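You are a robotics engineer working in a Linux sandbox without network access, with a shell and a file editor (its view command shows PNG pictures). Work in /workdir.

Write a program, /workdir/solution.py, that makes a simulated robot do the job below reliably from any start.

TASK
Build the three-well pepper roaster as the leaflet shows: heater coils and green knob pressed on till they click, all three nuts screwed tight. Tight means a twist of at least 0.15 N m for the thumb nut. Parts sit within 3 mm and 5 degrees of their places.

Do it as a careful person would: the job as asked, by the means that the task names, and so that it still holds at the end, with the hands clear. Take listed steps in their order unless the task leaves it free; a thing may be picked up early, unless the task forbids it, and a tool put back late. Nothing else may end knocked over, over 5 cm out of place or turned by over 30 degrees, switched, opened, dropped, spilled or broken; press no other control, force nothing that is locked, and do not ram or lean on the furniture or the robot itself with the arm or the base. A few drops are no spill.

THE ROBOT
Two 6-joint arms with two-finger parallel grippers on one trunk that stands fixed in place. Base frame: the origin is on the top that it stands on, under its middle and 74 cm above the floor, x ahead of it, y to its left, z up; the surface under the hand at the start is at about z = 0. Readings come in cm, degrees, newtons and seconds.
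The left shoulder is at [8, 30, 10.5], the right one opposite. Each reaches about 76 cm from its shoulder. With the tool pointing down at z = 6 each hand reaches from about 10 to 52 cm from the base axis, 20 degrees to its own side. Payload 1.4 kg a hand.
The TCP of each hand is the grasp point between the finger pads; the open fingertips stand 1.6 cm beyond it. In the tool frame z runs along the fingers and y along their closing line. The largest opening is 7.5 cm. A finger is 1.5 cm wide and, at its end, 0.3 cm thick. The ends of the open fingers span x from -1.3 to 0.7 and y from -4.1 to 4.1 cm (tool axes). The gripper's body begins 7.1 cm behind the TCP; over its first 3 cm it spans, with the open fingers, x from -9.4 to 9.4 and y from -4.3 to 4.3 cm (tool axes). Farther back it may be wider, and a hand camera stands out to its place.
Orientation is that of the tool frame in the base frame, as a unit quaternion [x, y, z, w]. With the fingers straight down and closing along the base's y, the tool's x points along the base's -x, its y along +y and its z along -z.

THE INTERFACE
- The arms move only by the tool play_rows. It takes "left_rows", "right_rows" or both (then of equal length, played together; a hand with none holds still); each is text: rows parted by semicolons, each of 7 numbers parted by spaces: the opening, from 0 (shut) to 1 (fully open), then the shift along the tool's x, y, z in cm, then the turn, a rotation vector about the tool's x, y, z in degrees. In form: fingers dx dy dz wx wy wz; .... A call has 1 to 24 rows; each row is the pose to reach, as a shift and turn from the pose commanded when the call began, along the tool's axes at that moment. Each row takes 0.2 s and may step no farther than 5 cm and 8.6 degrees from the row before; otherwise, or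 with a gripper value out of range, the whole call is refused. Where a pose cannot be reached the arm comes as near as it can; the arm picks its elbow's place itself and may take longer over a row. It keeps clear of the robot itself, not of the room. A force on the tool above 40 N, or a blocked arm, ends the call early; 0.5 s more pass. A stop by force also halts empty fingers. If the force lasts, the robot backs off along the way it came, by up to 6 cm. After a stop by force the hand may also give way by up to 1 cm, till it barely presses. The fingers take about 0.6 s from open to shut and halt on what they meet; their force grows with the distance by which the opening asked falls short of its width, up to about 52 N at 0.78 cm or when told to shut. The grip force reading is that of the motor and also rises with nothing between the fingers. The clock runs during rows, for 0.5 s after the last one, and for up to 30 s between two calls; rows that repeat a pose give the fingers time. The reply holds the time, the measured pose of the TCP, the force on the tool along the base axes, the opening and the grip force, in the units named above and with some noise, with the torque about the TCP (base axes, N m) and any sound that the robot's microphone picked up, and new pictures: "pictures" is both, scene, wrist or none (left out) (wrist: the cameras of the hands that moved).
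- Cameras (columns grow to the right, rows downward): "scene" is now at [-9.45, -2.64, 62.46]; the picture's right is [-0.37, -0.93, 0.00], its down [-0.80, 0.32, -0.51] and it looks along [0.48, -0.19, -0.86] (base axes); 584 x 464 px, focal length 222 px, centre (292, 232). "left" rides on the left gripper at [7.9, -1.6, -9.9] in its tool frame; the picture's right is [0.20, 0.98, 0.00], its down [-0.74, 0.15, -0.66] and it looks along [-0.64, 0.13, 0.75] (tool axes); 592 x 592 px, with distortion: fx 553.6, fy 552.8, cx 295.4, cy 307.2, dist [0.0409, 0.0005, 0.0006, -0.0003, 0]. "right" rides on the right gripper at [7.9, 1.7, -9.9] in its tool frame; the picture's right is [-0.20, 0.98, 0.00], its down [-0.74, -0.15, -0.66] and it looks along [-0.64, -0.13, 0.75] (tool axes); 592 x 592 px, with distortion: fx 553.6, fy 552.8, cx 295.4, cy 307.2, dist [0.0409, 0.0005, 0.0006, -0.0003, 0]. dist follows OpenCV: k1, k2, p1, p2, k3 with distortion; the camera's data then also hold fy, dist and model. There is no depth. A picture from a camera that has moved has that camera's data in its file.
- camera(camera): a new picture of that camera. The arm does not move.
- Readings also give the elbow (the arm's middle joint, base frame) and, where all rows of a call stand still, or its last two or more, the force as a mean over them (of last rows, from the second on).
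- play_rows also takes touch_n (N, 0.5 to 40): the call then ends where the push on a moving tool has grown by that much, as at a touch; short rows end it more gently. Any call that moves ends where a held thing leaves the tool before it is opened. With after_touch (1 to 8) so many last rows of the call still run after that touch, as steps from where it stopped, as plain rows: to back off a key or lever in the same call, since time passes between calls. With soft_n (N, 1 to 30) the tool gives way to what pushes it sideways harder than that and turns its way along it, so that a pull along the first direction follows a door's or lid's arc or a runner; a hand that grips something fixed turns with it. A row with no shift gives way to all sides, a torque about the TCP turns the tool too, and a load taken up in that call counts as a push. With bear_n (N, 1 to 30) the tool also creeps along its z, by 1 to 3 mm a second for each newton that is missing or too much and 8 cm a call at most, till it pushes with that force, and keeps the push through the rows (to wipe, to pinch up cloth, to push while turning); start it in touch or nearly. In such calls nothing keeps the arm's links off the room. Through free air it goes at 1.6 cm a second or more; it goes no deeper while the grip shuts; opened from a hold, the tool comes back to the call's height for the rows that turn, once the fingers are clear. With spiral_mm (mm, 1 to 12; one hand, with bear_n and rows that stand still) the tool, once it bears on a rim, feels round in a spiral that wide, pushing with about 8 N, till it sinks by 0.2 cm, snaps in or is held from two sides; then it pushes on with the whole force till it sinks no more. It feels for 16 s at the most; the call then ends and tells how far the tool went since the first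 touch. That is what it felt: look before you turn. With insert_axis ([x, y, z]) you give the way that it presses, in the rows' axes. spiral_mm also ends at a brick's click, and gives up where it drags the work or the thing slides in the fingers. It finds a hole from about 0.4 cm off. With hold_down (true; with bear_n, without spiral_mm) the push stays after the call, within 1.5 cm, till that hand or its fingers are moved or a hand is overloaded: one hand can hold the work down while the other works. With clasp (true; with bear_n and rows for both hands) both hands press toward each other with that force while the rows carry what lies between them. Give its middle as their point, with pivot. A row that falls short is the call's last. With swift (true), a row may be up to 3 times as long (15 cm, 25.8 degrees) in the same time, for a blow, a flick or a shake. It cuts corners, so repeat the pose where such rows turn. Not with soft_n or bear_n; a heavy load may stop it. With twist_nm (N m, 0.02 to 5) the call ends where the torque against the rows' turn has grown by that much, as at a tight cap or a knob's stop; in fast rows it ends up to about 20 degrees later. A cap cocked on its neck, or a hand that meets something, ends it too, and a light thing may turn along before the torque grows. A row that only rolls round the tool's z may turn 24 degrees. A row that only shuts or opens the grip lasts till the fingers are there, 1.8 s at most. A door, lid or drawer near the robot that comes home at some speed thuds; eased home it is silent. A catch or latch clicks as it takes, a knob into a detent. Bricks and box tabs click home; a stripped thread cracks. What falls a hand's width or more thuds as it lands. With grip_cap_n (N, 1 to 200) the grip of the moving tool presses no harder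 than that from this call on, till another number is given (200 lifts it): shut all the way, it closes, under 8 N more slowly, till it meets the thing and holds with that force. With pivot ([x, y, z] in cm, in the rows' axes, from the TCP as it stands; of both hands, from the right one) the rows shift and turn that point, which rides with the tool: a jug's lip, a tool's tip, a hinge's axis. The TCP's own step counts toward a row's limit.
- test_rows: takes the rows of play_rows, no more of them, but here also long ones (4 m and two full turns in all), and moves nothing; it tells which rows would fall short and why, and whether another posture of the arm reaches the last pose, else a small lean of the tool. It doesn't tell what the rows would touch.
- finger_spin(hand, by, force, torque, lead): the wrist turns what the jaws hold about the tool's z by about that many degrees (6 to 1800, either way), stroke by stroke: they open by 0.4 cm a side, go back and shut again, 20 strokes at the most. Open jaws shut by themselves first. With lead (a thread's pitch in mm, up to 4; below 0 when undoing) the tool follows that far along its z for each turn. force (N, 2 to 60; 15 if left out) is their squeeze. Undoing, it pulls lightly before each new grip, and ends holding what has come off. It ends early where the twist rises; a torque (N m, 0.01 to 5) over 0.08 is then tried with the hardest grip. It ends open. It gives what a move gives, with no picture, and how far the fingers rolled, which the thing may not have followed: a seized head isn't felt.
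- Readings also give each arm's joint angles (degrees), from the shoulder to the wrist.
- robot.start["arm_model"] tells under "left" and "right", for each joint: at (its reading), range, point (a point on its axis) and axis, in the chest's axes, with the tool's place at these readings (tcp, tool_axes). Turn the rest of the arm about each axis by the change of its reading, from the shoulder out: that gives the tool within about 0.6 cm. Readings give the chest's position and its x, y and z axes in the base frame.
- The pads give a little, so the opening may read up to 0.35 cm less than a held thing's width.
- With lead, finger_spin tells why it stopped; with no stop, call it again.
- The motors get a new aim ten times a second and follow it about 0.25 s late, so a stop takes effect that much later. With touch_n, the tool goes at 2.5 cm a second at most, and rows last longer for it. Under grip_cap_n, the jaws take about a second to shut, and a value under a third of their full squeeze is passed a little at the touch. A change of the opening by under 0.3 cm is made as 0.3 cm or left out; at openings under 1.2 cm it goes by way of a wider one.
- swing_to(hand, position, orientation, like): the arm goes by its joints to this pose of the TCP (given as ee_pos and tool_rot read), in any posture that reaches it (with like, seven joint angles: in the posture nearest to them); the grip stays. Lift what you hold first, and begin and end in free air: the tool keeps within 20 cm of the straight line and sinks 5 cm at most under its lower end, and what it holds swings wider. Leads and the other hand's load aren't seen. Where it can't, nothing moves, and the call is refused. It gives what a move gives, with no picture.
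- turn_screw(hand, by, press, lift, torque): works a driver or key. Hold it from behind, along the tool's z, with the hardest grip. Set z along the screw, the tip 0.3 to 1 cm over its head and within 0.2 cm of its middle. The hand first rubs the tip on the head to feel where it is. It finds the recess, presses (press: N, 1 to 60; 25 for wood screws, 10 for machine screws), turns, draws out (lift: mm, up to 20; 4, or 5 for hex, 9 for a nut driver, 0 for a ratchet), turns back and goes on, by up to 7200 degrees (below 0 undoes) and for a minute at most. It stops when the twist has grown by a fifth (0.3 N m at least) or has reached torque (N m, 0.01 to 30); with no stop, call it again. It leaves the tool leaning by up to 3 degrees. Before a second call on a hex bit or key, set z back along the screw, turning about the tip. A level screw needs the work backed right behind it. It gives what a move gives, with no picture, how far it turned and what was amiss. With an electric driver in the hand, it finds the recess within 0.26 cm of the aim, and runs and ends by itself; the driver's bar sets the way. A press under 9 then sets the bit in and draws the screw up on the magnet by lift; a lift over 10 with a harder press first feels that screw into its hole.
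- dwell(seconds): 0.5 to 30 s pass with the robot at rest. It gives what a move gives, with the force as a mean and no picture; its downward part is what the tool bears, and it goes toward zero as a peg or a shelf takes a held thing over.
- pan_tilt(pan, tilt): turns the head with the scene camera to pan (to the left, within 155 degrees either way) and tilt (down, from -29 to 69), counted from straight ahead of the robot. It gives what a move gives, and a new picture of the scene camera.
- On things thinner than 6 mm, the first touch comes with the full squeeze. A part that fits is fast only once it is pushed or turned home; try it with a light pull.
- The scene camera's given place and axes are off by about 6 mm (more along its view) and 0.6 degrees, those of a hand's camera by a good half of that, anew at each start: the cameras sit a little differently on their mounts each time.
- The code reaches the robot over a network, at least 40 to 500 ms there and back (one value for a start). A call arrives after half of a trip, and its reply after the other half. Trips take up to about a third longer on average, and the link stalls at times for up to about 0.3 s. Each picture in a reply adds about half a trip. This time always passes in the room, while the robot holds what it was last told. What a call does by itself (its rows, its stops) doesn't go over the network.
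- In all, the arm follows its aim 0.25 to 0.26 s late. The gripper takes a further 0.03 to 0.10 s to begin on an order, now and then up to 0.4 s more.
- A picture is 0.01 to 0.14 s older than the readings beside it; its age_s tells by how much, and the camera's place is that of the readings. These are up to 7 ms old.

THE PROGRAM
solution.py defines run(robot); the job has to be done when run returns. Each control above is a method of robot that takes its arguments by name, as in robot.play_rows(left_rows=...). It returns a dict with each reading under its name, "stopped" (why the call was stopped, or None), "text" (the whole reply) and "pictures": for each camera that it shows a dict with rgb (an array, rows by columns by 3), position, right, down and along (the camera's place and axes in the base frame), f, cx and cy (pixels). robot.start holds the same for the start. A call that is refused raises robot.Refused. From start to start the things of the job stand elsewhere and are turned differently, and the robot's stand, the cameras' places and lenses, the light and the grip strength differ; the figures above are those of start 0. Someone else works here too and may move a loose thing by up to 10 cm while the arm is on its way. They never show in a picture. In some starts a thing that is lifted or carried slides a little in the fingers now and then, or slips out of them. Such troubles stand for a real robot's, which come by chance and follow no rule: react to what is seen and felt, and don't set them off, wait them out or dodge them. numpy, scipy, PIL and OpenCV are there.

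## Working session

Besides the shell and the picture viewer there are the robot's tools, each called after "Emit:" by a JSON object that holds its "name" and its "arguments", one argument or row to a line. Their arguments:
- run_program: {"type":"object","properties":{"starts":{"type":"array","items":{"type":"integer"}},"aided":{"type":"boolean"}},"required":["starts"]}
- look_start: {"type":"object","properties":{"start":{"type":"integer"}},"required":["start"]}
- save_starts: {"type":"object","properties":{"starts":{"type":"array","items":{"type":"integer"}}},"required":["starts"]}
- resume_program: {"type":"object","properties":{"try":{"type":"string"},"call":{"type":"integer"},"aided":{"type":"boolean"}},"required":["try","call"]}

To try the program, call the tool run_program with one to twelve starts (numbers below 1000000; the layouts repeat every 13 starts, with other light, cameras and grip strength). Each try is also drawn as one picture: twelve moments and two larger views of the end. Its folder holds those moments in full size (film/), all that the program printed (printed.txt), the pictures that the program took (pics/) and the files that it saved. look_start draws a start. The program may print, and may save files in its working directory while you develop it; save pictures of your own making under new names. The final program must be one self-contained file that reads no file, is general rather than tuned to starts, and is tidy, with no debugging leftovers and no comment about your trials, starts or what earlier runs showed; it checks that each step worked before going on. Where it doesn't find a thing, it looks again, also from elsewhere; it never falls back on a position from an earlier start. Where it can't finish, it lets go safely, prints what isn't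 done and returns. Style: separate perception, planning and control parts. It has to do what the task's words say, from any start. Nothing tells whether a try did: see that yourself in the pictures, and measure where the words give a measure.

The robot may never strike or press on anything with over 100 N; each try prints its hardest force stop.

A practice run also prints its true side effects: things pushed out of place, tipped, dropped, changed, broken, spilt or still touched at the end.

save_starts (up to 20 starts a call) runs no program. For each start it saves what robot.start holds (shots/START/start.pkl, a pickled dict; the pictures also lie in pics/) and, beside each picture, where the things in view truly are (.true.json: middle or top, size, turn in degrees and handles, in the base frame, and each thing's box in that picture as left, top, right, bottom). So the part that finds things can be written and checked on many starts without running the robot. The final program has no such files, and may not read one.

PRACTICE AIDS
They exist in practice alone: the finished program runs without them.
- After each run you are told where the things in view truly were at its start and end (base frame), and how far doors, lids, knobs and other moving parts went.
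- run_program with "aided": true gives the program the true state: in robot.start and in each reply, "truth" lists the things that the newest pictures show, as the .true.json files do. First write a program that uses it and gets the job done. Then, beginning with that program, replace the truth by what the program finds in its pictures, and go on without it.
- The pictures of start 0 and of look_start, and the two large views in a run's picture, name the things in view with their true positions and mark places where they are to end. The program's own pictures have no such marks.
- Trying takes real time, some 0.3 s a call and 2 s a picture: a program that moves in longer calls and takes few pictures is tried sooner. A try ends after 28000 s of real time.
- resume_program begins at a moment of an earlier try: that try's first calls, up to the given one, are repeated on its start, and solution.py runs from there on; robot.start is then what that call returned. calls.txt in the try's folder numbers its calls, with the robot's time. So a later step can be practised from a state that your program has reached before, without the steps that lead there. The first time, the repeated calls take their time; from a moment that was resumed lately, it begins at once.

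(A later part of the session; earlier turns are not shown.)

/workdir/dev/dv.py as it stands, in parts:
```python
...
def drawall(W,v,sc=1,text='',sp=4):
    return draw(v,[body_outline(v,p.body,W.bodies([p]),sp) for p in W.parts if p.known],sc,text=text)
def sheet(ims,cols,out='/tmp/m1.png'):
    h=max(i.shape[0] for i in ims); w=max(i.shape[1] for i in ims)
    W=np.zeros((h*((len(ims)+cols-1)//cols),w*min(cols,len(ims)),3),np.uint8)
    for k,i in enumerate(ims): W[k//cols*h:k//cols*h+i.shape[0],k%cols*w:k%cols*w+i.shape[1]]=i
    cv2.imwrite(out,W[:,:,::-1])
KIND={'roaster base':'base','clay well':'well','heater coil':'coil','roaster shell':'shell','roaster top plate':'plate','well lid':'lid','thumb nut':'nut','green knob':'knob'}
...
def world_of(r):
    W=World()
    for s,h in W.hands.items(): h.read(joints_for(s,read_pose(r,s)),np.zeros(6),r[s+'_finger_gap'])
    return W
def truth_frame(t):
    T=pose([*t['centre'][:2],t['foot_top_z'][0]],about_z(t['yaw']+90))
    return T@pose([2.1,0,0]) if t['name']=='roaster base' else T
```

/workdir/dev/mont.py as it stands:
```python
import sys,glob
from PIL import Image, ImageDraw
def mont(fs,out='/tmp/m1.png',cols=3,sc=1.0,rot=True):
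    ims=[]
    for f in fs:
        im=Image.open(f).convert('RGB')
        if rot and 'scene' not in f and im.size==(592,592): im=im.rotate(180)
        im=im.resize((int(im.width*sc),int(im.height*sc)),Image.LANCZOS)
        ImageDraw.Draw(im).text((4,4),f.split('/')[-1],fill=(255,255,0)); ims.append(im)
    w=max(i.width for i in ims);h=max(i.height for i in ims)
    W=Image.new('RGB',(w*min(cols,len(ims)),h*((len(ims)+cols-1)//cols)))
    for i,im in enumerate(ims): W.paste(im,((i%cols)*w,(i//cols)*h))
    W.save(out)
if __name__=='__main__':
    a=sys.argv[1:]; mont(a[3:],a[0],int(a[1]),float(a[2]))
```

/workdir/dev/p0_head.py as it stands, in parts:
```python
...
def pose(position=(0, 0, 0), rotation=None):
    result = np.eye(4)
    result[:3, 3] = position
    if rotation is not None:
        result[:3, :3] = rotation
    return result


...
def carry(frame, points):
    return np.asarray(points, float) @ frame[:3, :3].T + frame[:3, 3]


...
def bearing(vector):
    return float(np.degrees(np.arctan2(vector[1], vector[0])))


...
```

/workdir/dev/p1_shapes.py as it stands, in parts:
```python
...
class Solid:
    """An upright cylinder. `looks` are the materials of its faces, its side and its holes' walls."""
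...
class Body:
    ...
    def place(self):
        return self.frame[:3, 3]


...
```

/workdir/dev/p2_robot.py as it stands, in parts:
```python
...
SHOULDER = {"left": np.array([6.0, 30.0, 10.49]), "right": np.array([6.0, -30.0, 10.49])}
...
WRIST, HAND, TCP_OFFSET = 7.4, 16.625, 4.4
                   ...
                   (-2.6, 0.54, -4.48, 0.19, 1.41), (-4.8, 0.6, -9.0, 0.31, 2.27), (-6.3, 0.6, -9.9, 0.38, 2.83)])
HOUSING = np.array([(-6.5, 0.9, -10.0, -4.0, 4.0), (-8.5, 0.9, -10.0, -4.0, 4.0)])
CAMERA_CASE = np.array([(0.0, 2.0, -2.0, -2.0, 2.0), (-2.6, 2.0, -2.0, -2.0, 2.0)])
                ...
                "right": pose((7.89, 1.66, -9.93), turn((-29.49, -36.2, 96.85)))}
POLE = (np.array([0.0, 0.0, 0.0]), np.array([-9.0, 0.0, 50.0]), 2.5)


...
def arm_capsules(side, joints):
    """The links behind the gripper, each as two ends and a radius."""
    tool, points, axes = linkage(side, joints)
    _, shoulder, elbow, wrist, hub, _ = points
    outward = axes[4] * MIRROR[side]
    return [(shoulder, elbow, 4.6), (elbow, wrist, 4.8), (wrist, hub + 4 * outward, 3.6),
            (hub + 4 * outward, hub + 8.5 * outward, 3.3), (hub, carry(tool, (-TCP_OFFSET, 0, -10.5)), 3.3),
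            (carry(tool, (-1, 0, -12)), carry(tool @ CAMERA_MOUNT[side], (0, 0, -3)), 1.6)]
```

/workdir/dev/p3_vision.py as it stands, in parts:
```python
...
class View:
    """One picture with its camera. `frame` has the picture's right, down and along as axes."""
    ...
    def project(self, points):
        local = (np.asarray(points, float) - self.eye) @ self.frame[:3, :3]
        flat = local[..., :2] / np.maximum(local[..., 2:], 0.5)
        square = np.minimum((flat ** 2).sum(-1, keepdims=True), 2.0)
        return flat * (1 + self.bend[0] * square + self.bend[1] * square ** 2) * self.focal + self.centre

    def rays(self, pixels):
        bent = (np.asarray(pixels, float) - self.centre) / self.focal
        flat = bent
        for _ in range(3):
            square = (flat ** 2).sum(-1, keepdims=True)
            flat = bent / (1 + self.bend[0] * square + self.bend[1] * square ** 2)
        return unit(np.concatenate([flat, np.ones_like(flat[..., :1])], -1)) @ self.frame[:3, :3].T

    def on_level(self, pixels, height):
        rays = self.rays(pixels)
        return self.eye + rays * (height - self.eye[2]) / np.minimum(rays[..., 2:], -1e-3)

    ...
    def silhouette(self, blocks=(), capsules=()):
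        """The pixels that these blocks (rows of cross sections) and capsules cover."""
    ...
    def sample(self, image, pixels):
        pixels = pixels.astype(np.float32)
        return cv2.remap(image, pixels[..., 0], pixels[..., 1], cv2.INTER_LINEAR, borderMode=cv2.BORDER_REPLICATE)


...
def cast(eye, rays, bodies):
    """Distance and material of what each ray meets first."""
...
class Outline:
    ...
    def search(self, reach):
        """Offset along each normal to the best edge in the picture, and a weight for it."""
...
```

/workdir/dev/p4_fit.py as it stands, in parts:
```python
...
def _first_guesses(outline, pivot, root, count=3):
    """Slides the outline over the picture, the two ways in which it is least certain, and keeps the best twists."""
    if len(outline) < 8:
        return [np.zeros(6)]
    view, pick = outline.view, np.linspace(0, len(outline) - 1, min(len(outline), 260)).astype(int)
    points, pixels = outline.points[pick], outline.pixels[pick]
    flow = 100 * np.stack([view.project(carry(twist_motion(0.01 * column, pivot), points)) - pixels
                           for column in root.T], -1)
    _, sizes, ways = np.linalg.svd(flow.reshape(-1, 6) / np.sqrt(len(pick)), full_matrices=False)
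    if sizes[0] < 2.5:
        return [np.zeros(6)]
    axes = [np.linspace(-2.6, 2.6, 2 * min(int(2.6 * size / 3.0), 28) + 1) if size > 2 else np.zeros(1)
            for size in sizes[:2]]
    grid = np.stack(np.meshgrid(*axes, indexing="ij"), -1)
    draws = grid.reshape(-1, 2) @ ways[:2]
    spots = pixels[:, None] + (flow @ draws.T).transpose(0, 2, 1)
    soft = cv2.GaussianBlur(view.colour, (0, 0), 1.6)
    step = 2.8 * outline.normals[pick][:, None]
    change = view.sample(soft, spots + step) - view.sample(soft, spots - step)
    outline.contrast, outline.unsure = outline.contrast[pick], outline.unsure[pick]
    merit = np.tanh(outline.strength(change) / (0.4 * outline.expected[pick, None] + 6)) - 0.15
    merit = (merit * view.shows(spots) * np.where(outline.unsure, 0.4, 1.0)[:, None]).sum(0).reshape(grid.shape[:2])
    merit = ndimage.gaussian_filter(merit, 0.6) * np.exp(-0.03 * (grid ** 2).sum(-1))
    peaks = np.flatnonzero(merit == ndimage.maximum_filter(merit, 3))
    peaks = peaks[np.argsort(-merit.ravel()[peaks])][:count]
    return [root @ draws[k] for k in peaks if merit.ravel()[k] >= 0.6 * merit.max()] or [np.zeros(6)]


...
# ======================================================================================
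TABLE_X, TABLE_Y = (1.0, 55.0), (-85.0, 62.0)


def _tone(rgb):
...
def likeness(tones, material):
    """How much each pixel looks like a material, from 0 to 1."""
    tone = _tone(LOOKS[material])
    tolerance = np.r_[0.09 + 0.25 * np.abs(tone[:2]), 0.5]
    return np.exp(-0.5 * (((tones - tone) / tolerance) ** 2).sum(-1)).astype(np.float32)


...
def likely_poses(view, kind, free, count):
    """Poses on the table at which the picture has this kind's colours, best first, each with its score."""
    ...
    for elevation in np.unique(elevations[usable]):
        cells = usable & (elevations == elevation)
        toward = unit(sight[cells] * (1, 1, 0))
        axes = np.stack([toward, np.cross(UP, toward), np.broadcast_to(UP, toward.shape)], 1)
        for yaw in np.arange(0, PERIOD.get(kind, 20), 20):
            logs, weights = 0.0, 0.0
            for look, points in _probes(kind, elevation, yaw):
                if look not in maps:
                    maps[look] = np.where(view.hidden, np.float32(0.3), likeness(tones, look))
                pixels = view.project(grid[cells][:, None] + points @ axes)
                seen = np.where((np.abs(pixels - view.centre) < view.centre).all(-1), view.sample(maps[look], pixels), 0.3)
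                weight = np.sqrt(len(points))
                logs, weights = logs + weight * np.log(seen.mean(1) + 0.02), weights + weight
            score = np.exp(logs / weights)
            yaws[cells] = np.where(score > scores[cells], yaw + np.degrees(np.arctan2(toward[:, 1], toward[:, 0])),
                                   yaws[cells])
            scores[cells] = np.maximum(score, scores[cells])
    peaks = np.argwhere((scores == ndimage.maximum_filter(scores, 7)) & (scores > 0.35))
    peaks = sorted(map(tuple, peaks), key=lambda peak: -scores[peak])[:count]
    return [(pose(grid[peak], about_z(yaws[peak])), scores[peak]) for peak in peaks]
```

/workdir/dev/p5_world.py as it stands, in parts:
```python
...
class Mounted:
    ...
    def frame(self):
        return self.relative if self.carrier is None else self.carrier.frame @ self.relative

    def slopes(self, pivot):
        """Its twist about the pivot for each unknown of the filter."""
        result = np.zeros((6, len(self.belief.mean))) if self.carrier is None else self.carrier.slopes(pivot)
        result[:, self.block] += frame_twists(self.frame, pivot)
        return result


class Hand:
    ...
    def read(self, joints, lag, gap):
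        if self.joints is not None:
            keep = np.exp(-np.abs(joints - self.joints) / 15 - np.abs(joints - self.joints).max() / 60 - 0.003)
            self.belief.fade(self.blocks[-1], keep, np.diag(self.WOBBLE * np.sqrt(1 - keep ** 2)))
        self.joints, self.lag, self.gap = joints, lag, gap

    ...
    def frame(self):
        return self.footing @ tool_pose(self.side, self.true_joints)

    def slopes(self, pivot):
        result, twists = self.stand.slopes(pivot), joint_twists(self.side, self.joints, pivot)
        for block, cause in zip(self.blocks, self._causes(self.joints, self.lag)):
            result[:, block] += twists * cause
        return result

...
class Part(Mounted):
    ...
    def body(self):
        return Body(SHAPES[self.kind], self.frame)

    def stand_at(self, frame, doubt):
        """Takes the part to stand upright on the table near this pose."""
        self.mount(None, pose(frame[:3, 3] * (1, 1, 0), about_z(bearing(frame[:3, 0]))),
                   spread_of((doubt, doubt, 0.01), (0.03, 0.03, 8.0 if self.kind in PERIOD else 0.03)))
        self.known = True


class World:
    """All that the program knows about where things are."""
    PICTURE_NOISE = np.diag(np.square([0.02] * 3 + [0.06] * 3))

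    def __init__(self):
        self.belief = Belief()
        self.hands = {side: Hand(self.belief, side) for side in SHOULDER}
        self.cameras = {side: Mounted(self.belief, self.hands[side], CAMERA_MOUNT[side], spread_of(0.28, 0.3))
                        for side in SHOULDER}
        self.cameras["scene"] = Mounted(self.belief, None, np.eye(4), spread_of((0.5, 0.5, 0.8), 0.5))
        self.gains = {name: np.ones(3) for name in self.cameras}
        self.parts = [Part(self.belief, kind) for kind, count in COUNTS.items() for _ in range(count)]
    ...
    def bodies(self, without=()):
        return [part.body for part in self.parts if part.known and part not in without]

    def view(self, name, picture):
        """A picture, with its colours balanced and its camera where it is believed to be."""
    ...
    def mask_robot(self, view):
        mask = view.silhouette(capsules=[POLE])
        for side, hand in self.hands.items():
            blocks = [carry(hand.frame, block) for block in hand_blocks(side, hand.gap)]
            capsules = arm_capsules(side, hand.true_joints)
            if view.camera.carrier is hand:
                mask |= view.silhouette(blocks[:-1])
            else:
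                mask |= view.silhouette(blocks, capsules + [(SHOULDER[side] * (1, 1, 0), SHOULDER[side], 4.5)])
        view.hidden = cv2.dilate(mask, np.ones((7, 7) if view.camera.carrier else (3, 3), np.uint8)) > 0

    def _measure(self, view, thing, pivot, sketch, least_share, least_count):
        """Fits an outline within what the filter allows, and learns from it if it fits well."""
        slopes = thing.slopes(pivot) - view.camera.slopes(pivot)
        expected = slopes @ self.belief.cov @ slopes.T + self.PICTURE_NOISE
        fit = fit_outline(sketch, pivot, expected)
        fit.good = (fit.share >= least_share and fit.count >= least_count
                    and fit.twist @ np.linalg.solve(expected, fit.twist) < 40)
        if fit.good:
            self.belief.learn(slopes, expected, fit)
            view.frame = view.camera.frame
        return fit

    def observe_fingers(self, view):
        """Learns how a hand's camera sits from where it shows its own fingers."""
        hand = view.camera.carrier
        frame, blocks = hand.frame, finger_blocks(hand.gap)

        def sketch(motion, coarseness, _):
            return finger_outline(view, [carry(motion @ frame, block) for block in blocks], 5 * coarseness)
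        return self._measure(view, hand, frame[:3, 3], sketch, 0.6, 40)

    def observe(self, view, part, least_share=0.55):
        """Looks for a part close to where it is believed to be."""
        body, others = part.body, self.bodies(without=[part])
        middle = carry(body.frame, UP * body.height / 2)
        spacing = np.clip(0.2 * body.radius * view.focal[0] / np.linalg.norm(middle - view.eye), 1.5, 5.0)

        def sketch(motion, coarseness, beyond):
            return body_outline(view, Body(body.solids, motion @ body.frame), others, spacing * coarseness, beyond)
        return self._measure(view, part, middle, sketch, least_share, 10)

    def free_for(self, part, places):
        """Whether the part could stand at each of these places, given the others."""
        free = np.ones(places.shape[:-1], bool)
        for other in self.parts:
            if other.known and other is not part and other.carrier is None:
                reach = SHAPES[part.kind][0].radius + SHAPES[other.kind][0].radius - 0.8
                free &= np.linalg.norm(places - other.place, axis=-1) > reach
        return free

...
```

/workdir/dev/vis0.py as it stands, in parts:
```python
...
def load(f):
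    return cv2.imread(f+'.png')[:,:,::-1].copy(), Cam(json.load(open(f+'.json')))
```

View /tmp/m1.png

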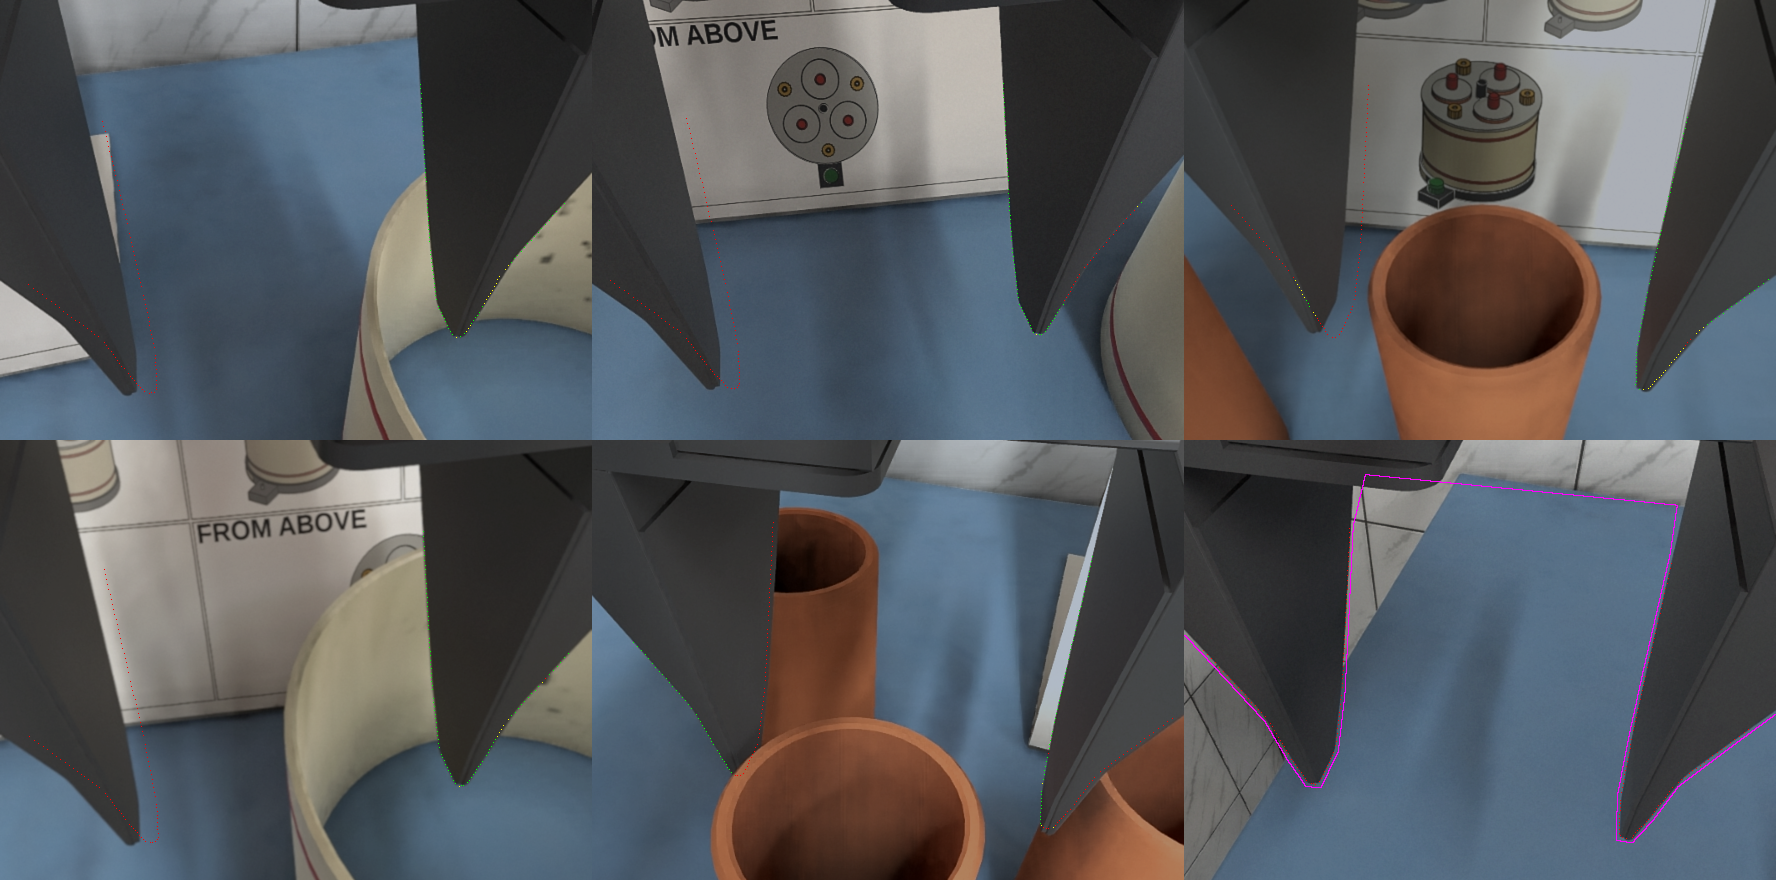

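```bash
cd /workdir/dev; python - <<'EOF'
s=open('p4_fit.py').read()
s=s.replace("the two ways in which it is least certain","the three ways in which it is least certain")
s=s.replace('''    axes = [np.linspace(-2.6, 2.6, 2 * min(int(2.6 * size / 3.0), 28) + 1) if size > 2 else np.zeros(1)
            for size in sizes[:2]]''','''    axes = [np.linspace(-2.6, 2.6, 2 * min(int(2.6 * size / 3.0), most) + 1) if size > 2 else np.zeros(1)
            for size, most in zip(sizes, (24, 24, 2))]''')
s=s.replace("grid.reshape(-1, 2) @ ways[:2]","grid.reshape(-1, 3) @ ways[:3]").replace(".reshape(grid.shape[:2])",".reshape(grid.shape[:3])")
s=s.replace("ndimage.gaussian_filter(merit, 0.6)","ndimage.gaussian_filter(merit, (0.6, 0.6, 0))").replace("min(len(outline), 260)","min(len(outline), 200)")
open('p4_fit.py','w').write(s)
s=open('p2_robot.py').read()
s=s.replace("HOUSING = np.array([(-6.5, 0.9, -10.0, -4.0, 4.0), (-8.5, 0.9,","HOUSING = np.array([(-6.35, 0.9, -10.0, -4.0, 4.0), (-8.5, 0.9,")
open('p2_robot.py','w').write(s)
EOF
cat > t2.py <<'EOF'
from dv import *
ims=[]
for n in [int(a) for a in sys.argv[1:]]:
    st=pickle.load(open(f'../shots/{n}/start.pkl','rb')); W=world_of(st); t0=time.time(); o=''
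    for s in ('left','right'):
        v=W.view(s,st['pictures'][s]); f=W.observe_fingers(v); o+=' %.2f'%f.share
    v=W.view('scene',st['pictures']['scene']); W.mask_robot(v); t1=time.time()
    for k in COUNTS: W.search(v,k)
    T=[(KIND[t['name']],truth_frame(t)) for t in json.load(open(f'../shots/{n}/pics/000_scene.true.json'))['things'] if t['name'] in KIND]
    bad=[];miss=[]
    for p in W.parts:
        if p.known:
            d=min([np.linalg.norm(F[:3,3]-p.place) for k,F in T if k==p.kind]+[99])
            if d>2.5: bad.append((p.kind,p.place[:2]))
    for k,F in T:
        if not any(p.known and p.kind==k and np.linalg.norm(F[:3,3]-p.place)<2.5 for p in W.parts): miss.append(k)
    print(n,o,'t %.1f %.1f'%(t1-t0,time.time()-t1),'found',sum(p.known for p in W.parts),'miss',miss,'bad',bad,'yaw %.0f'%bearing(W.base.frame[:3,0]))
    ims.append(drawall(W,v,1.5,sp=3)[50:600,100:800])
sheet(ims[:4],2)
EOF
python t2.py 0 1 4 8 2 6 7 9 10 11 12
```

```text
Traceback (most recent call last):
  File "/workdir/dev/t2.py", line 8, in <module>
    for k in COUNTS: W.search(v,k)
                     ~~~~~~~~^^^^^
  File "/workdir/dev/p5_world.py", line 214, in search
    for frame, _ in likely_poses(view, kind, lambda places: self.free_for(missing[0], places), len(missing) + 3):
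                    ~~~~~~~~~~~~^^^^^^^^^^^^^^^^^^^^^^^^^^^^^^^^^^^^^^^^^^^^^^^^^^^^^^^^^^^^^^^^^^^^^^^^^^^^^^^^
  File "/workdir/dev/p4_fit.py", line 123, in likely_poses
    seen = np.where((np.abs(pixels - view.centre) < view.centre).all(-1), view.sample(maps[look], pixels), 0.3)
                                                                          ~~~~~~~~~~~^^^^^^^^^^^^^^^^^^^^
  File "/workdir/dev/p3_vision.py", line 84, in sample
    return cv2.remap(image, pixels[..., 0], pixels[..., 1], cv2.INTER_LINEAR, borderMode=cv2.BORDER_REPLICATE)
           ~~~~~~~~~^^^^^^^^^^^^^^^^^^^^^^^^^^^^^^^^^^^^^^^^^^^^^^^^^^^^^^^^^^^^^^^^^^^^^^^^^^^^^^^^^^^^^^^^^^
cv2.error: OpenCV(4.12.0) /io/opencv/modules/imgproc/src/imgwarp.cpp:1713: error: (-215:Assertion failed) dst.cols < SHRT_MAX && dst.rows < SHRT_MAX && src.cols < SHRT_MAX && src.rows < SHRT_MAX in function 'remap'
```

View /tmp/m1.png

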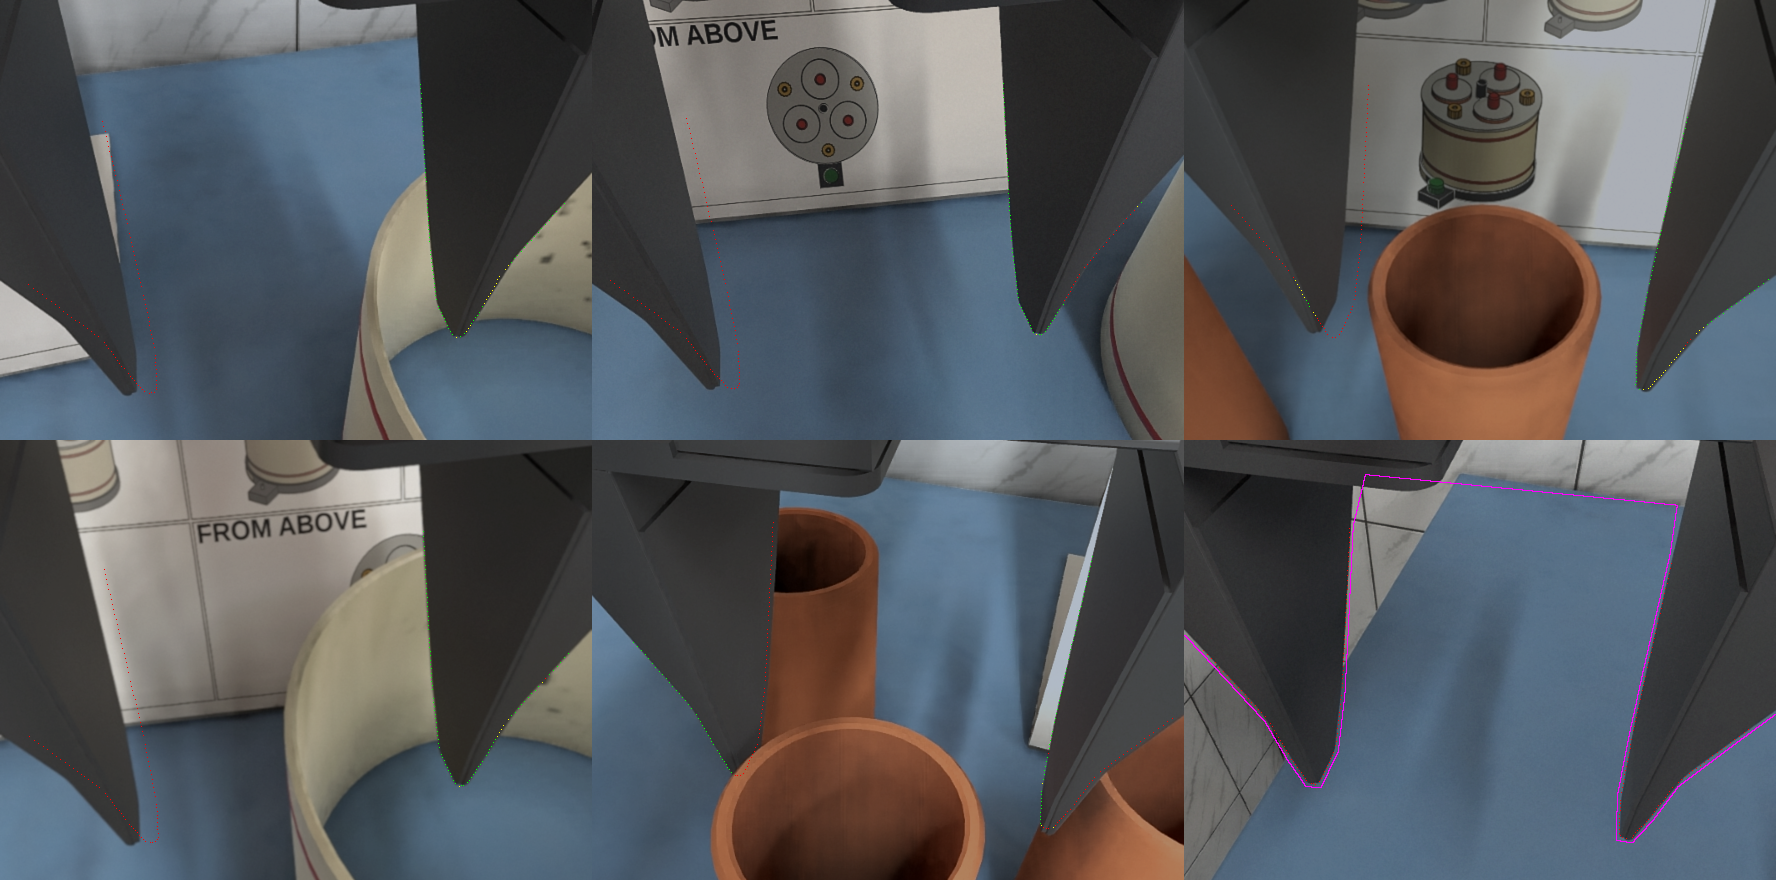

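```bash
cd /workdir/dev; python - <<'EOF'
s=open('p4_fit.py').read()
s=s.replace('''                    maps[look] = np.where(view.hidden, np.float32(0.3), likeness(tones, look))
                pixels = view.project(grid[cells][:, None] + points @ axes)
                seen = np.where((np.abs(pixels - view.centre) < view.centre).all(-1), view.sample(maps[look], pixels), 0.3)
''','''                    maps[look] = np.pad(np.where(view.hidden, UNSEEN, likeness(tones, look)), 1, constant_values=UNSEEN)
                pixels = view.project(grid[cells][:, None] + points @ axes) + 1.5
                pixels = np.clip(pixels, 0, np.array(maps[look].shape[::-1]) - 1).astype(int)
                seen = maps[look][pixels[..., 1], pixels[..., 0]]
''').replace("TABLE_X, TABLE_Y = (1.0, 55.0), (-85.0, 62.0)\n","TABLE_X, TABLE_Y = (1.0, 55.0), (-85.0, 62.0)\nUNSEEN = 0.3\n")
open('p4_fit.py','w').write(s)
EOF
python t2.py 0 1 4 8 2 6 7 9 10 11 12
```

```text
0  0.86 0.78 t 0.2 5.0 found 10 miss ['base', 'shell', 'plate', 'nut'] bad [] yaw 38
1  0.86 0.78 t 0.2 4.2 found 13 miss ['nut', 'nut', 'nut'] bad [] yaw 0
4  0.71 0.82 t 0.2 4.2 found 6 miss ['well', 'well', 'well', 'shell', 'plate', 'lid', 'coil', 'coil', 'nut', 'nut', 'nut'] bad [('shell', array([ 41.96, -18.67])), ('plate', array([ 29.11, -34.8 ]))] yaw 3
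8  0.46 0.82 t 0.2 4.3 found 8 miss ['well', 'lid', 'lid', 'coil', 'nut', 'nut', 'nut', 'knob'] bad [] yaw -1
2  0.90 0.72 t 0.2 4.4 found 12 miss ['shell'] bad [] yaw -2
6  0.69 0.89 t 0.2 4.3 found 13 miss ['shell', 'nut'] bad [] yaw 0
7  0.91 0.66 t 0.2 4.1 found 12 miss ['shell', 'nut'] bad [] yaw 1
9  0.86 0.81 t 0.2 4.6 found 7 miss ['base', 'shell', 'coil', 'coil', 'coil', 'nut', 'knob'] bad [] yaw 19
10  0.77 0.74 t 0.2 4.0 found 11 miss ['shell', 'coil', 'nut', 'nut', 'nut'] bad [] yaw 0
11  0.67 0.83 t 0.2 3.7 found 9 miss ['lid', 'coil', 'coil', 'nut', 'nut', 'nut'] bad [] yaw 2
12  0.90 0.75 t 0.2 3.7 found 12 miss ['shell'] bad [] yaw 1
```

View /tmp/m1.png

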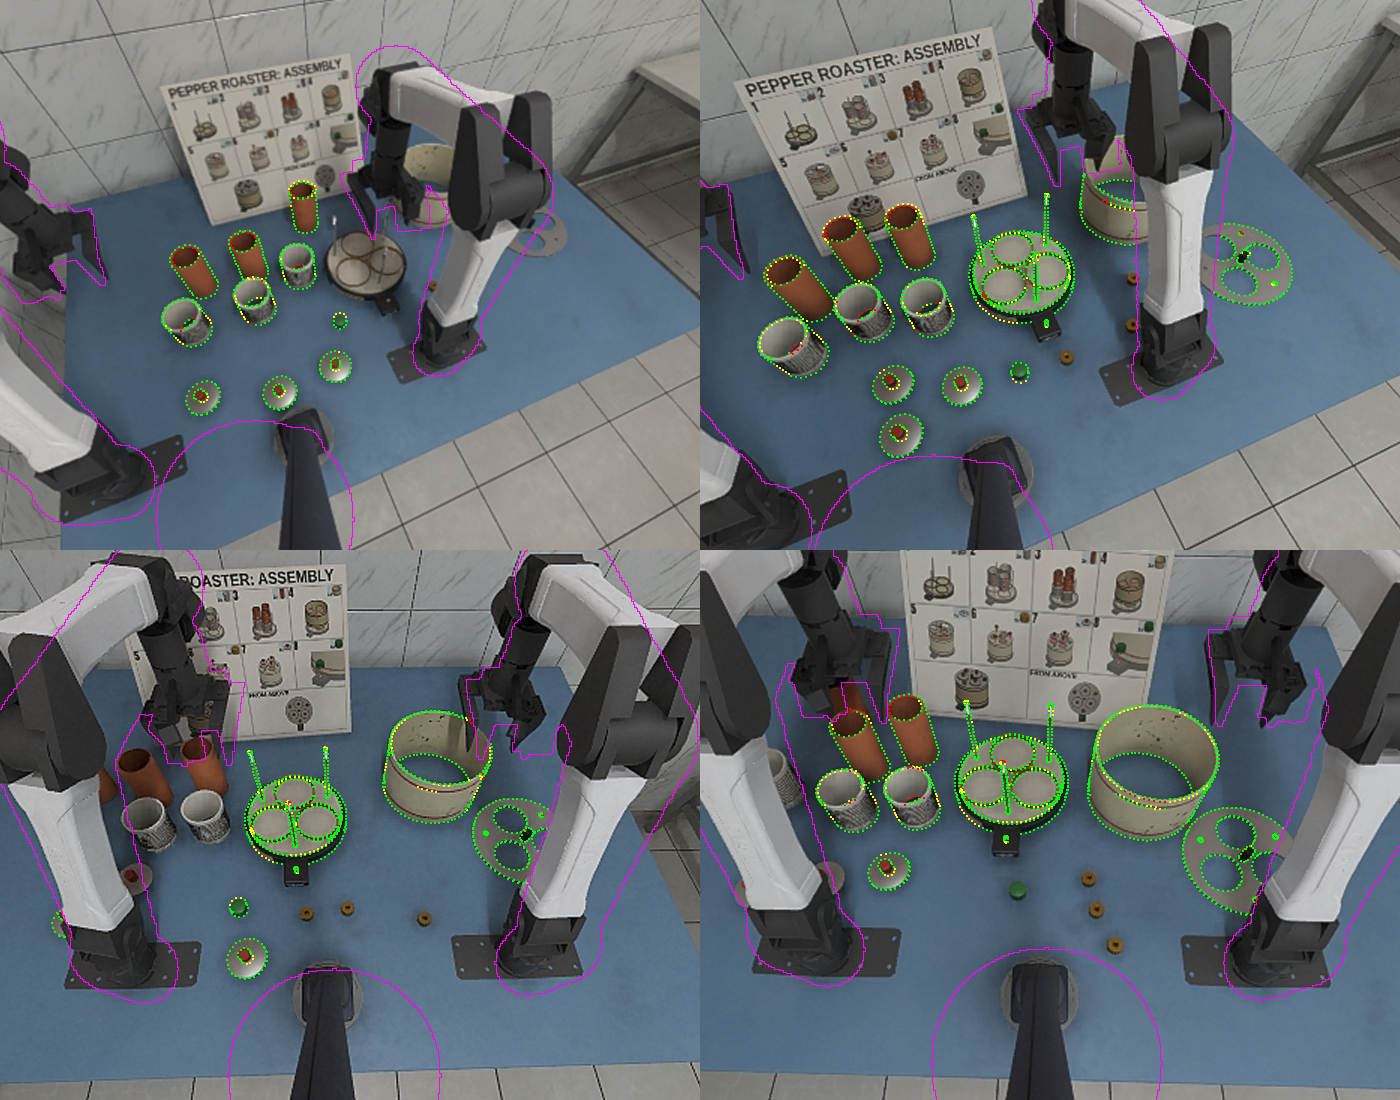

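```bash
cd /workdir/dev; python - <<'EOF'
s=open('p2_robot.py').read()
s=s.replace("POLE = (np.array([0.0, 0.0, 0.0]), np.array([-9.0, 0.0, 50.0]), 2.5)\n",'''POLE = (np.array([-1.0, 0.0, 3.0]), np.array([-12.0, 0.0, 60.0]), 4.0)
FEET = ([Body([Solid(4.8, 0, 4.0, UNKNOWN)], pose(POLE[0] * (1, 1, 0)))]
        + [Body([Solid(4.6, 0, 13.5, UNKNOWN)] + [Solid(4.0, 0, 0.8, UNKNOWN, at=(0, y)) for y in (-6.5, 6.5)],
                pose(shoulder * (1, 1, 0))) for shoulder in SHOULDER.values()])
''')
s=s.replace('''    return [(shoulder, elbow, 4.6), (elbow, wrist, 4.8), (wrist, hub + 4 * outward, 3.6),
            (hub + 4 * outward, hub + 8.5 * outward, 3.3), (hub, carry(tool, (-TCP_OFFSET, 0, -10.5)), 3.3),
''','''    knee = elbow + 0.238 * np.cross(wrist - elbow, axes[2]) + 0.056 * (wrist - elbow)
    return [(shoulder, elbow, 4.2), (elbow, knee, 5.4), (knee, wrist, 4.0), (wrist, wrist + 6 * outward, 3.6),
            (hub + 4 * outward, hub + 8 * outward, 3.4), (hub, carry(tool, (-TCP_OFFSET, 0, -10.5)), 3.3),
''')
open('p2_robot.py','w').write(s)
s=open('p5_world.py').read()
s=s.replace("    PICTURE_NOISE = np.diag(np.square([0.02] * 3 + [0.06] * 3))\n","")
s=s.replace("mask = view.silhouette(capsules=[POLE])","mask = view.silhouette()")
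s=s.replace("def _measure(self, view, thing, pivot, sketch,","def _measure(self, view, thing, pivot, size, sketch,")
s=s.replace('''        expected = slopes @ self.belief.cov @ slopes.T + self.PICTURE_NOISE
''','''        sight = pivot - view.eye
        pixel = np.linalg.norm(sight) / view.focal[0]
        noise = block_diag((0.015 + 0.35 * pixel) ** 2 * np.eye(3) + (0.35 * pixel / size) ** 2 * np.outer(sight, sight),
                           (0.05 + 30 * pixel / size) ** 2 * np.eye(3))
        expected = slopes @ self.belief.cov @ slopes.T + noise
''')
s=s.replace("self._measure(view, hand, frame[:3, 3], sketch, 0.6, 40)","self._measure(view, hand, frame[:3, 3], 4.0, sketch, 0.6, 40)")
s=s.replace("self._measure(view, part, middle, sketch,","self._measure(view, part, middle, max(body.radius, body.height / 2), sketch,")
s=s.replace('''        free = np.ones(places.shape[:-1], bool)
''','''        free = np.all([np.linalg.norm(places - foot.place, axis=-1) > 5 for foot in FEET], axis=0)
''')
open('p5_world.py','w').write(s)
EOF
cat > t3.py <<'EOF'
from dv import *
cols={}
for n in [int(a) for a in sys.argv[1:]]:
    st=pickle.load(open(f'../shots/{n}/start.pkl','rb')); W=world_of(st)
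    v=W.view('scene',st['pictures']['scene']); W.mask_robot(v)
    T=[(KIND[t['name']],truth_frame(t)) for t in json.load(open(f'../shots/{n}/pics/000_scene.true.json'))['things'] if t['name'] in KIND]
    ps=[]
    for k,F in T:
        p=[p for p in W.parts if p.kind==k and not p.known][0]; p.stand_at(F,0.05); ps.append(p)
    o=''
    for p in ps:
        f=W.observe(v,p); c=likely_poses(v,p.kind,lambda g:W.free_for(p,g),6); r=[(i,s) for i,(F,s) in enumerate(c) if np.linalg.norm(F[:3,3]-p.place)<2]
        o+=' %s %.2f/%d %s;'%(p.kind,f.share,f.count,'%d:%.2f'%r[0] if r else '-')
    print(n,W.belief.mean[W.cameras['scene'].block],o)
    yy,xx=np.nonzero(~v.hidden); px=np.c_[xx,yy].astype(float); d,m=cast(v.eye,v.rays(px),W.bodies()); M=np.zeros(v.hidden.shape,np.uint8); M[yy,xx]=m
    for k in range(1,19):
        e=cv2.erode((M==k).astype(np.uint8),np.ones((2,2)))>0
        if e.sum()>2: cols.setdefault(k,[]).append(np.median(v.rgb[e],0))
for k in cols: print(k,LOOKS[k],np.median(cols[k],0).round(),np.std(cols[k],0).round())
EOF
python t3.py 0 1 4 8 9 11
```

```text
0 [-0.15  0.08 -0.98 -0.21 -0.1  -0.09]  base 0.61/133 0:0.39; well 0.81/69 0:0.57; well 0.83/74 0:0.63; well 0.84/82 0:0.70; shell 0.89/8 -; plate 0.78/31 2:0.43; lid 0.91/61 0:0.51; lid 0.92/59 0:0.51; lid 0.92/59 0:0.45; coil 0.78/67 0:0.72; coil 0.60/56 0:0.63; coil 0.74/65 0:0.65; nut 0.96/4 -; knob 0.87/23 1:0.44;
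1 [ 0.05  0.19 -0.93 -0.32 -0.24  0.23]  base 0.77/226 0:0.48; well 0.71/65 0:0.58; well 0.70/63 0:0.50; well 0.83/81 0:0.61; shell 0.74/36 -; plate 0.83/106 0:0.69; lid 0.93/61 0:0.52; lid 0.89/58 0:0.42; lid 0.93/60 0:0.45; coil 0.68/62 0:0.67; coil 0.60/53 3:0.56; coil 0.66/59 0:0.71; nut 0.70/31 -; nut 0.71/26 -; nut 0.69/25 -; knob 0.89/31 0:0.47;
4 [ 0.52  0.28 -0.52 -0.48  0.96  0.35]  base 0.84/240 0:0.46; well 0.82/41 0:0.46; well 0.82/59 -; well 0.85/1 -; shell 0.84/102 0:0.65; plate 0.80/103 1:0.53; lid 0.92/61 0:0.55; lid 0.93/20 -; lid 0.74/17 -; coil 0.54/45 0:0.63; coil 0.46/27 5:0.41; nut 0.79/35 -; nut 0.78/35 -; nut 0.76/33 -; knob 0.92/31 0:0.52;
8 [ 0.14 -0.1  -1.03  0.04  0.33  0.22]  base 0.78/250 0:0.39; well 0.76/67 0:0.64; well 0.87/61 0:0.52; well 0.98/14 -; shell 0.78/144 0:0.71; plate 0.81/135 0:0.58; lid 0.87/57 0:0.46; lid 0.90/22 -; lid 0.99/9 3:0.37; coil 0.60/54 0:0.64; coil 0.60/49 2:0.56; coil 0.44/6 -; nut 0.78/36 -; nut 0.83/41 -; nut 0.88/43 -; knob 0.91/35 -;
9 [ 0.1   0.15  0.96 -0.26  0.04 -0.56]  base 0.66/156 2:0.38; well 0.76/63 0:0.45; well 0.79/73 0:0.58; well 0.81/71 0:0.61; shell 0.86/31 0:0.47; plate 0.77/106 0:0.66; lid 0.92/60 0:0.49; lid 0.87/57 0:0.43; lid 0.89/58 0:0.45; coil 0.46/40 1:0.59; coil 0.51/46 0:0.64; coil 0.53/45 1:0.63; nut 0.61/20 -; knob 0.78/21 -;
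11 [-0.23 -0.19  0.44  0.12 -0.36  0.79]  base 0.82/206 0:0.46; well 0.84/78 0:0.65; well 0.83/59 0:0.48; well 0.86/65 1:0.44; shell 0.87/99 0:0.68; plate 0.73/92 0:0.58; lid 0.94/62 0:0.51; lid 0.88/59 0:0.46; lid 0.00/0 -; coil 0.57/45 0:0.65; coil 0.50/34 3:0.47; nut 0.66/23 -; nut 0.75/30 -; nut 0.66/23 -; knob 0.92/30 1:0.44;
1 [ 88. 112. 134.] [ 93. 113. 127.] [7. 5. 4.]
2 [42. 42. 44.] [35. 34. 35.] [2. 2. 2.]
3 [180. 172. 160.] [140. 133. 122.] [14. 14. 13.]
4 [140. 102.  30.] [82. 65. 39.] [7. 6. 3.]
5 [130. 130. 130.] [94. 90. 85.] [7. 8. 6.]
6 [180. 100.  62.] [112.  66.  44.] [9. 6. 4.]
7 [100.  55.  36.] [72. 38. 25.] [12.  7.  5.]
9 [140. 138. 132.] [78. 78. 77.] [2. 2. 3.]
10 [135. 131. 124.] [110. 106.  99.] [10. 10.  9.]
11 [150. 144. 120.] [122. 117.  98.] [13. 14. 13.]
13 [160. 154. 148.] [112. 109. 105.] [8. 8. 8.]
14 [150.  40.  38.] [117.  50.  41.] [7. 3. 3.]
15 [35. 95. 50.] [49. 91. 55.] [2. 3. 4.]
18 [170. 166. 162.] [110. 105. 102.] [5. 5. 6.]
8 [200. 196. 188.] [163. 162. 154.] [0. 0. 0.]
16 [85. 72. 28.] [40. 38. 30.] [5. 6. 7.]
17 [50. 48. 46.] [40. 25.  0.] [7. 6. 0.]
12 [200. 194. 165.] [89. 95. 93.] [40. 35. 30.]
```

```bash
cd /workdir/dev; python - <<'EOF'
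from dv import *
for n in (0,1,2,4,6,7,8,9,10,11,12):
    T={}
    for c in ('scene','left','right'):
        for t in json.load(open(f'../shots/{n}/pics/000_{c}.true.json'))['things']: T[(t['name'],*t['centre'])]=t
    l=[t for t in T.values() if t['name']=='leaflet'][0]
    far=max(t['centre'][0]+min(t['size'][:2])/2 for t in T.values() if t['name']!='leaflet')
    ys=[t['centre'][1] for t in T.values() if t['name']!='leaflet']
    print(n,l['centre'],l['size'],l['yaw'],l['tilt'],'far %.1f'%far,min(ys),max(ys),{t['name'] for t in T.values()}-set(KIND))
st=pickle.load(open('../shots/0/start.pkl','rb')); v=View(st['pictures']['scene'])
print(v.on_level(np.array([[107,440],[118,180],[543,243],[480,172],[150,182],[268,325],[205,210],[303,190]]),0))
st=pickle.load(open('../shots/8/start.pkl','rb')); v=View(st['pictures']['scene'])
print(v.on_level(np.array([[400,105],[520,120],[20,385]]),0))
EOF
python mont.py /tmp/m1.png 2 1 ../shots/8/pics/000_scene.png ../shots/11/pics/000_scene.png
```

```text
0 [65.3, -15.7, 13.3] [42.0, 19.3, 26.5] -92.0 0 far 52.9 -68.1 15.3 {'leaflet'}Traceback (most recent call last):
  File "<stdin>", line 6, in <module>
IndexError: list index out of range
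```

View /tmp/m1.png

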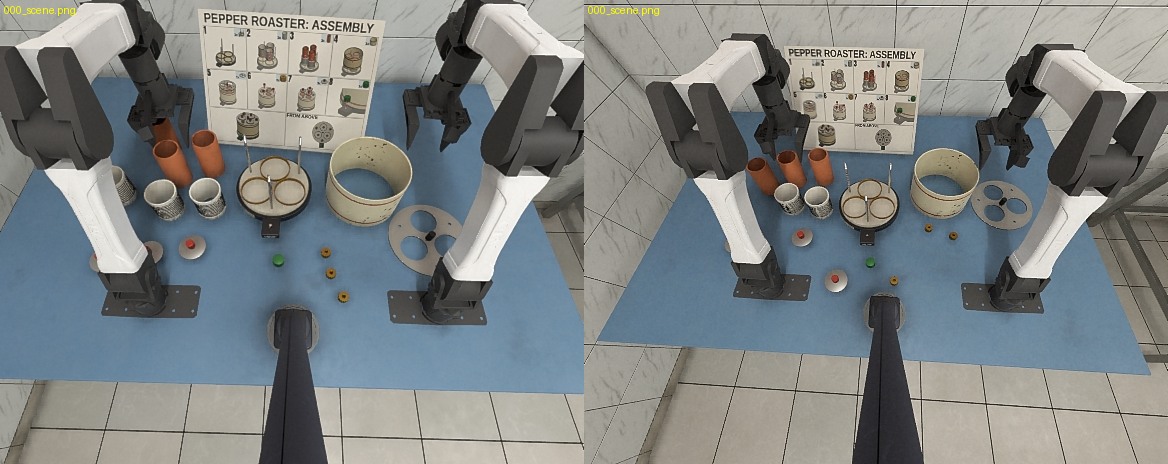

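```bash
cd /workdir/dev; python - <<'EOF'
from dv import *
for n in (0,1,2,4,6,7,8,9,10,11,12):
    T={}
    for c in ('scene','left','right'):
        for t in json.load(open(f'../shots/{n}/pics/000_{c}.true.json'))['things']: T[(t['name'],*t['centre'])]=t
    l=[(t['centre'],t['size'],t['yaw']) for t in T.values() if t['name']=='leaflet']
    far=max(t['centre'][0]+min(t['size'][:2])/2 for t in T.values() if t['name']!='leaflet')
    ys=[t['centre'][1] for t in T.values() if t['name']!='leaflet']
    st=pickle.load(open(f'../shots/{n}/start.pkl','rb')); v=View(st['pictures']['scene']); b=[t for t in T.values() if t['name']=='roaster base'][0]['centre']
    xs=np.arange(b[0]+12,80,.25); P=np.c_[xs,xs*0+b[1]+2,xs*0]; c=v.sample(v.rgb,v.project(P)[None])[0]; k=np.argmax((c[:,0]>c[:,2]*.95)&(c[:,0]>110))
    print(n,l,'far %.1f'%far,min(ys),max(ys),'base',b,'foot x',xs[k])
st=pickle.load(open('../shots/11/start.pkl','rb')); v=View(st['pictures']['scene'])
print(v.on_level(np.array([[15,341],[565,373],[460,117],[130,113],[300,313],[100,350],[207,150],[328,153]]),0))
for h in (26.5,): print(v.on_level(np.array([[201,46],[339,48]]),h))
st=pickle.load(open('../shots/0/start.pkl','rb')); v=View(st['pictures']['scene'])
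print(v.on_level(np.array([[107,440],[118,180],[543,243],[480,172],[150,182],[268,325],[205,181],[303,163]]),0))
EOF
```

```text
0 [([65.3, -15.7, 13.3], [42.0, 19.3, 26.5], -92.0)] far 52.9 -68.1 15.3 base [28.4, -25.0, 7.8] foot x 56.15
1 [] far 47.5 -54.0 23.5 base [28.4, -15.0, 7.8] foot x 40.9
2 [([65.0, -20.7, 13.3], [42.0, 19.3, 26.5], -95.0)] far 49.0 -64.6 14.3 base [26.4, -24.6, 7.8] foot x 38.4
4 [([63.1, 15.9, 13.3], [42.0, 19.3, 26.5], -85.0)] far 49.5 -36.8 43.9 base [30.0, 5.5, 7.8] foot x 42.0
6 [([62.2, -26.7, 13.3], [42.0, 19.3, 26.5], -92.0)] far 49.5 -54.7 26.4 base [28.4, -15.0, 7.8] foot x 40.65
7 [([60.5, -16.0, 13.3], [42.0, 19.3, 26.5], -101.0)] far 48.0 -61.7 16.6 base [28.4, -25.0, 7.8] foot x 40.4
8 [] far 50.8 -31.3 43.6 base [32.6, 5.5, 7.8] foot x 44.6
9 [([59.9, -18.2, 13.3], [42.0, 19.3, 26.5], -94.0)] far 45.7 -65.8 15.0 base [27.1, -24.7, 7.8] foot x 39.6
10 [] far 50.5 -54.4 24.1 base [28.5, -14.0, 7.8] foot x 45.75
11 [([65.8, 12.4, 13.3], [42.0, 19.3, 26.5], -91.0)] far 47.2 -35.5 43.8 base [30.3, 5.8, 7.8] foot x 56.05
12 [([65.9, -27.4, 13.3], [42.0, 19.3, 26.5], -90.0)] far 50.4 -61.7 14.4 base [28.4, -25.0, 7.8] foot x 45.65
[[-10.62  67.21  -0.  ]
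 [ -9.1  -61.87   0.  ]
 [ 79.87 -62.     0.  ]
 [ 73.91  72.11   0.  ]
 [  0.15  -1.01   0.  ]
 [-11.21  45.91   0.  ]
 [ 55.19  35.8    0.  ]
 [ 56.48  -8.58   0.  ]]
[[69.49 32.31 26.5 ]
 [70.91 -8.31 26.5 ]]
[[ -7.49  38.42   0.  ]
 [ 71.22  36.16  -0.  ]
 [ -8.4  -89.01   0.  ]
 [ 23.06 -94.74   0.  ]
 [ 65.61  24.95   0.  ]
 [  1.21  -0.17   0.  ]
 [ 58.36   5.59   0.  ]
 [ 53.44 -32.73   0.  ]]
```

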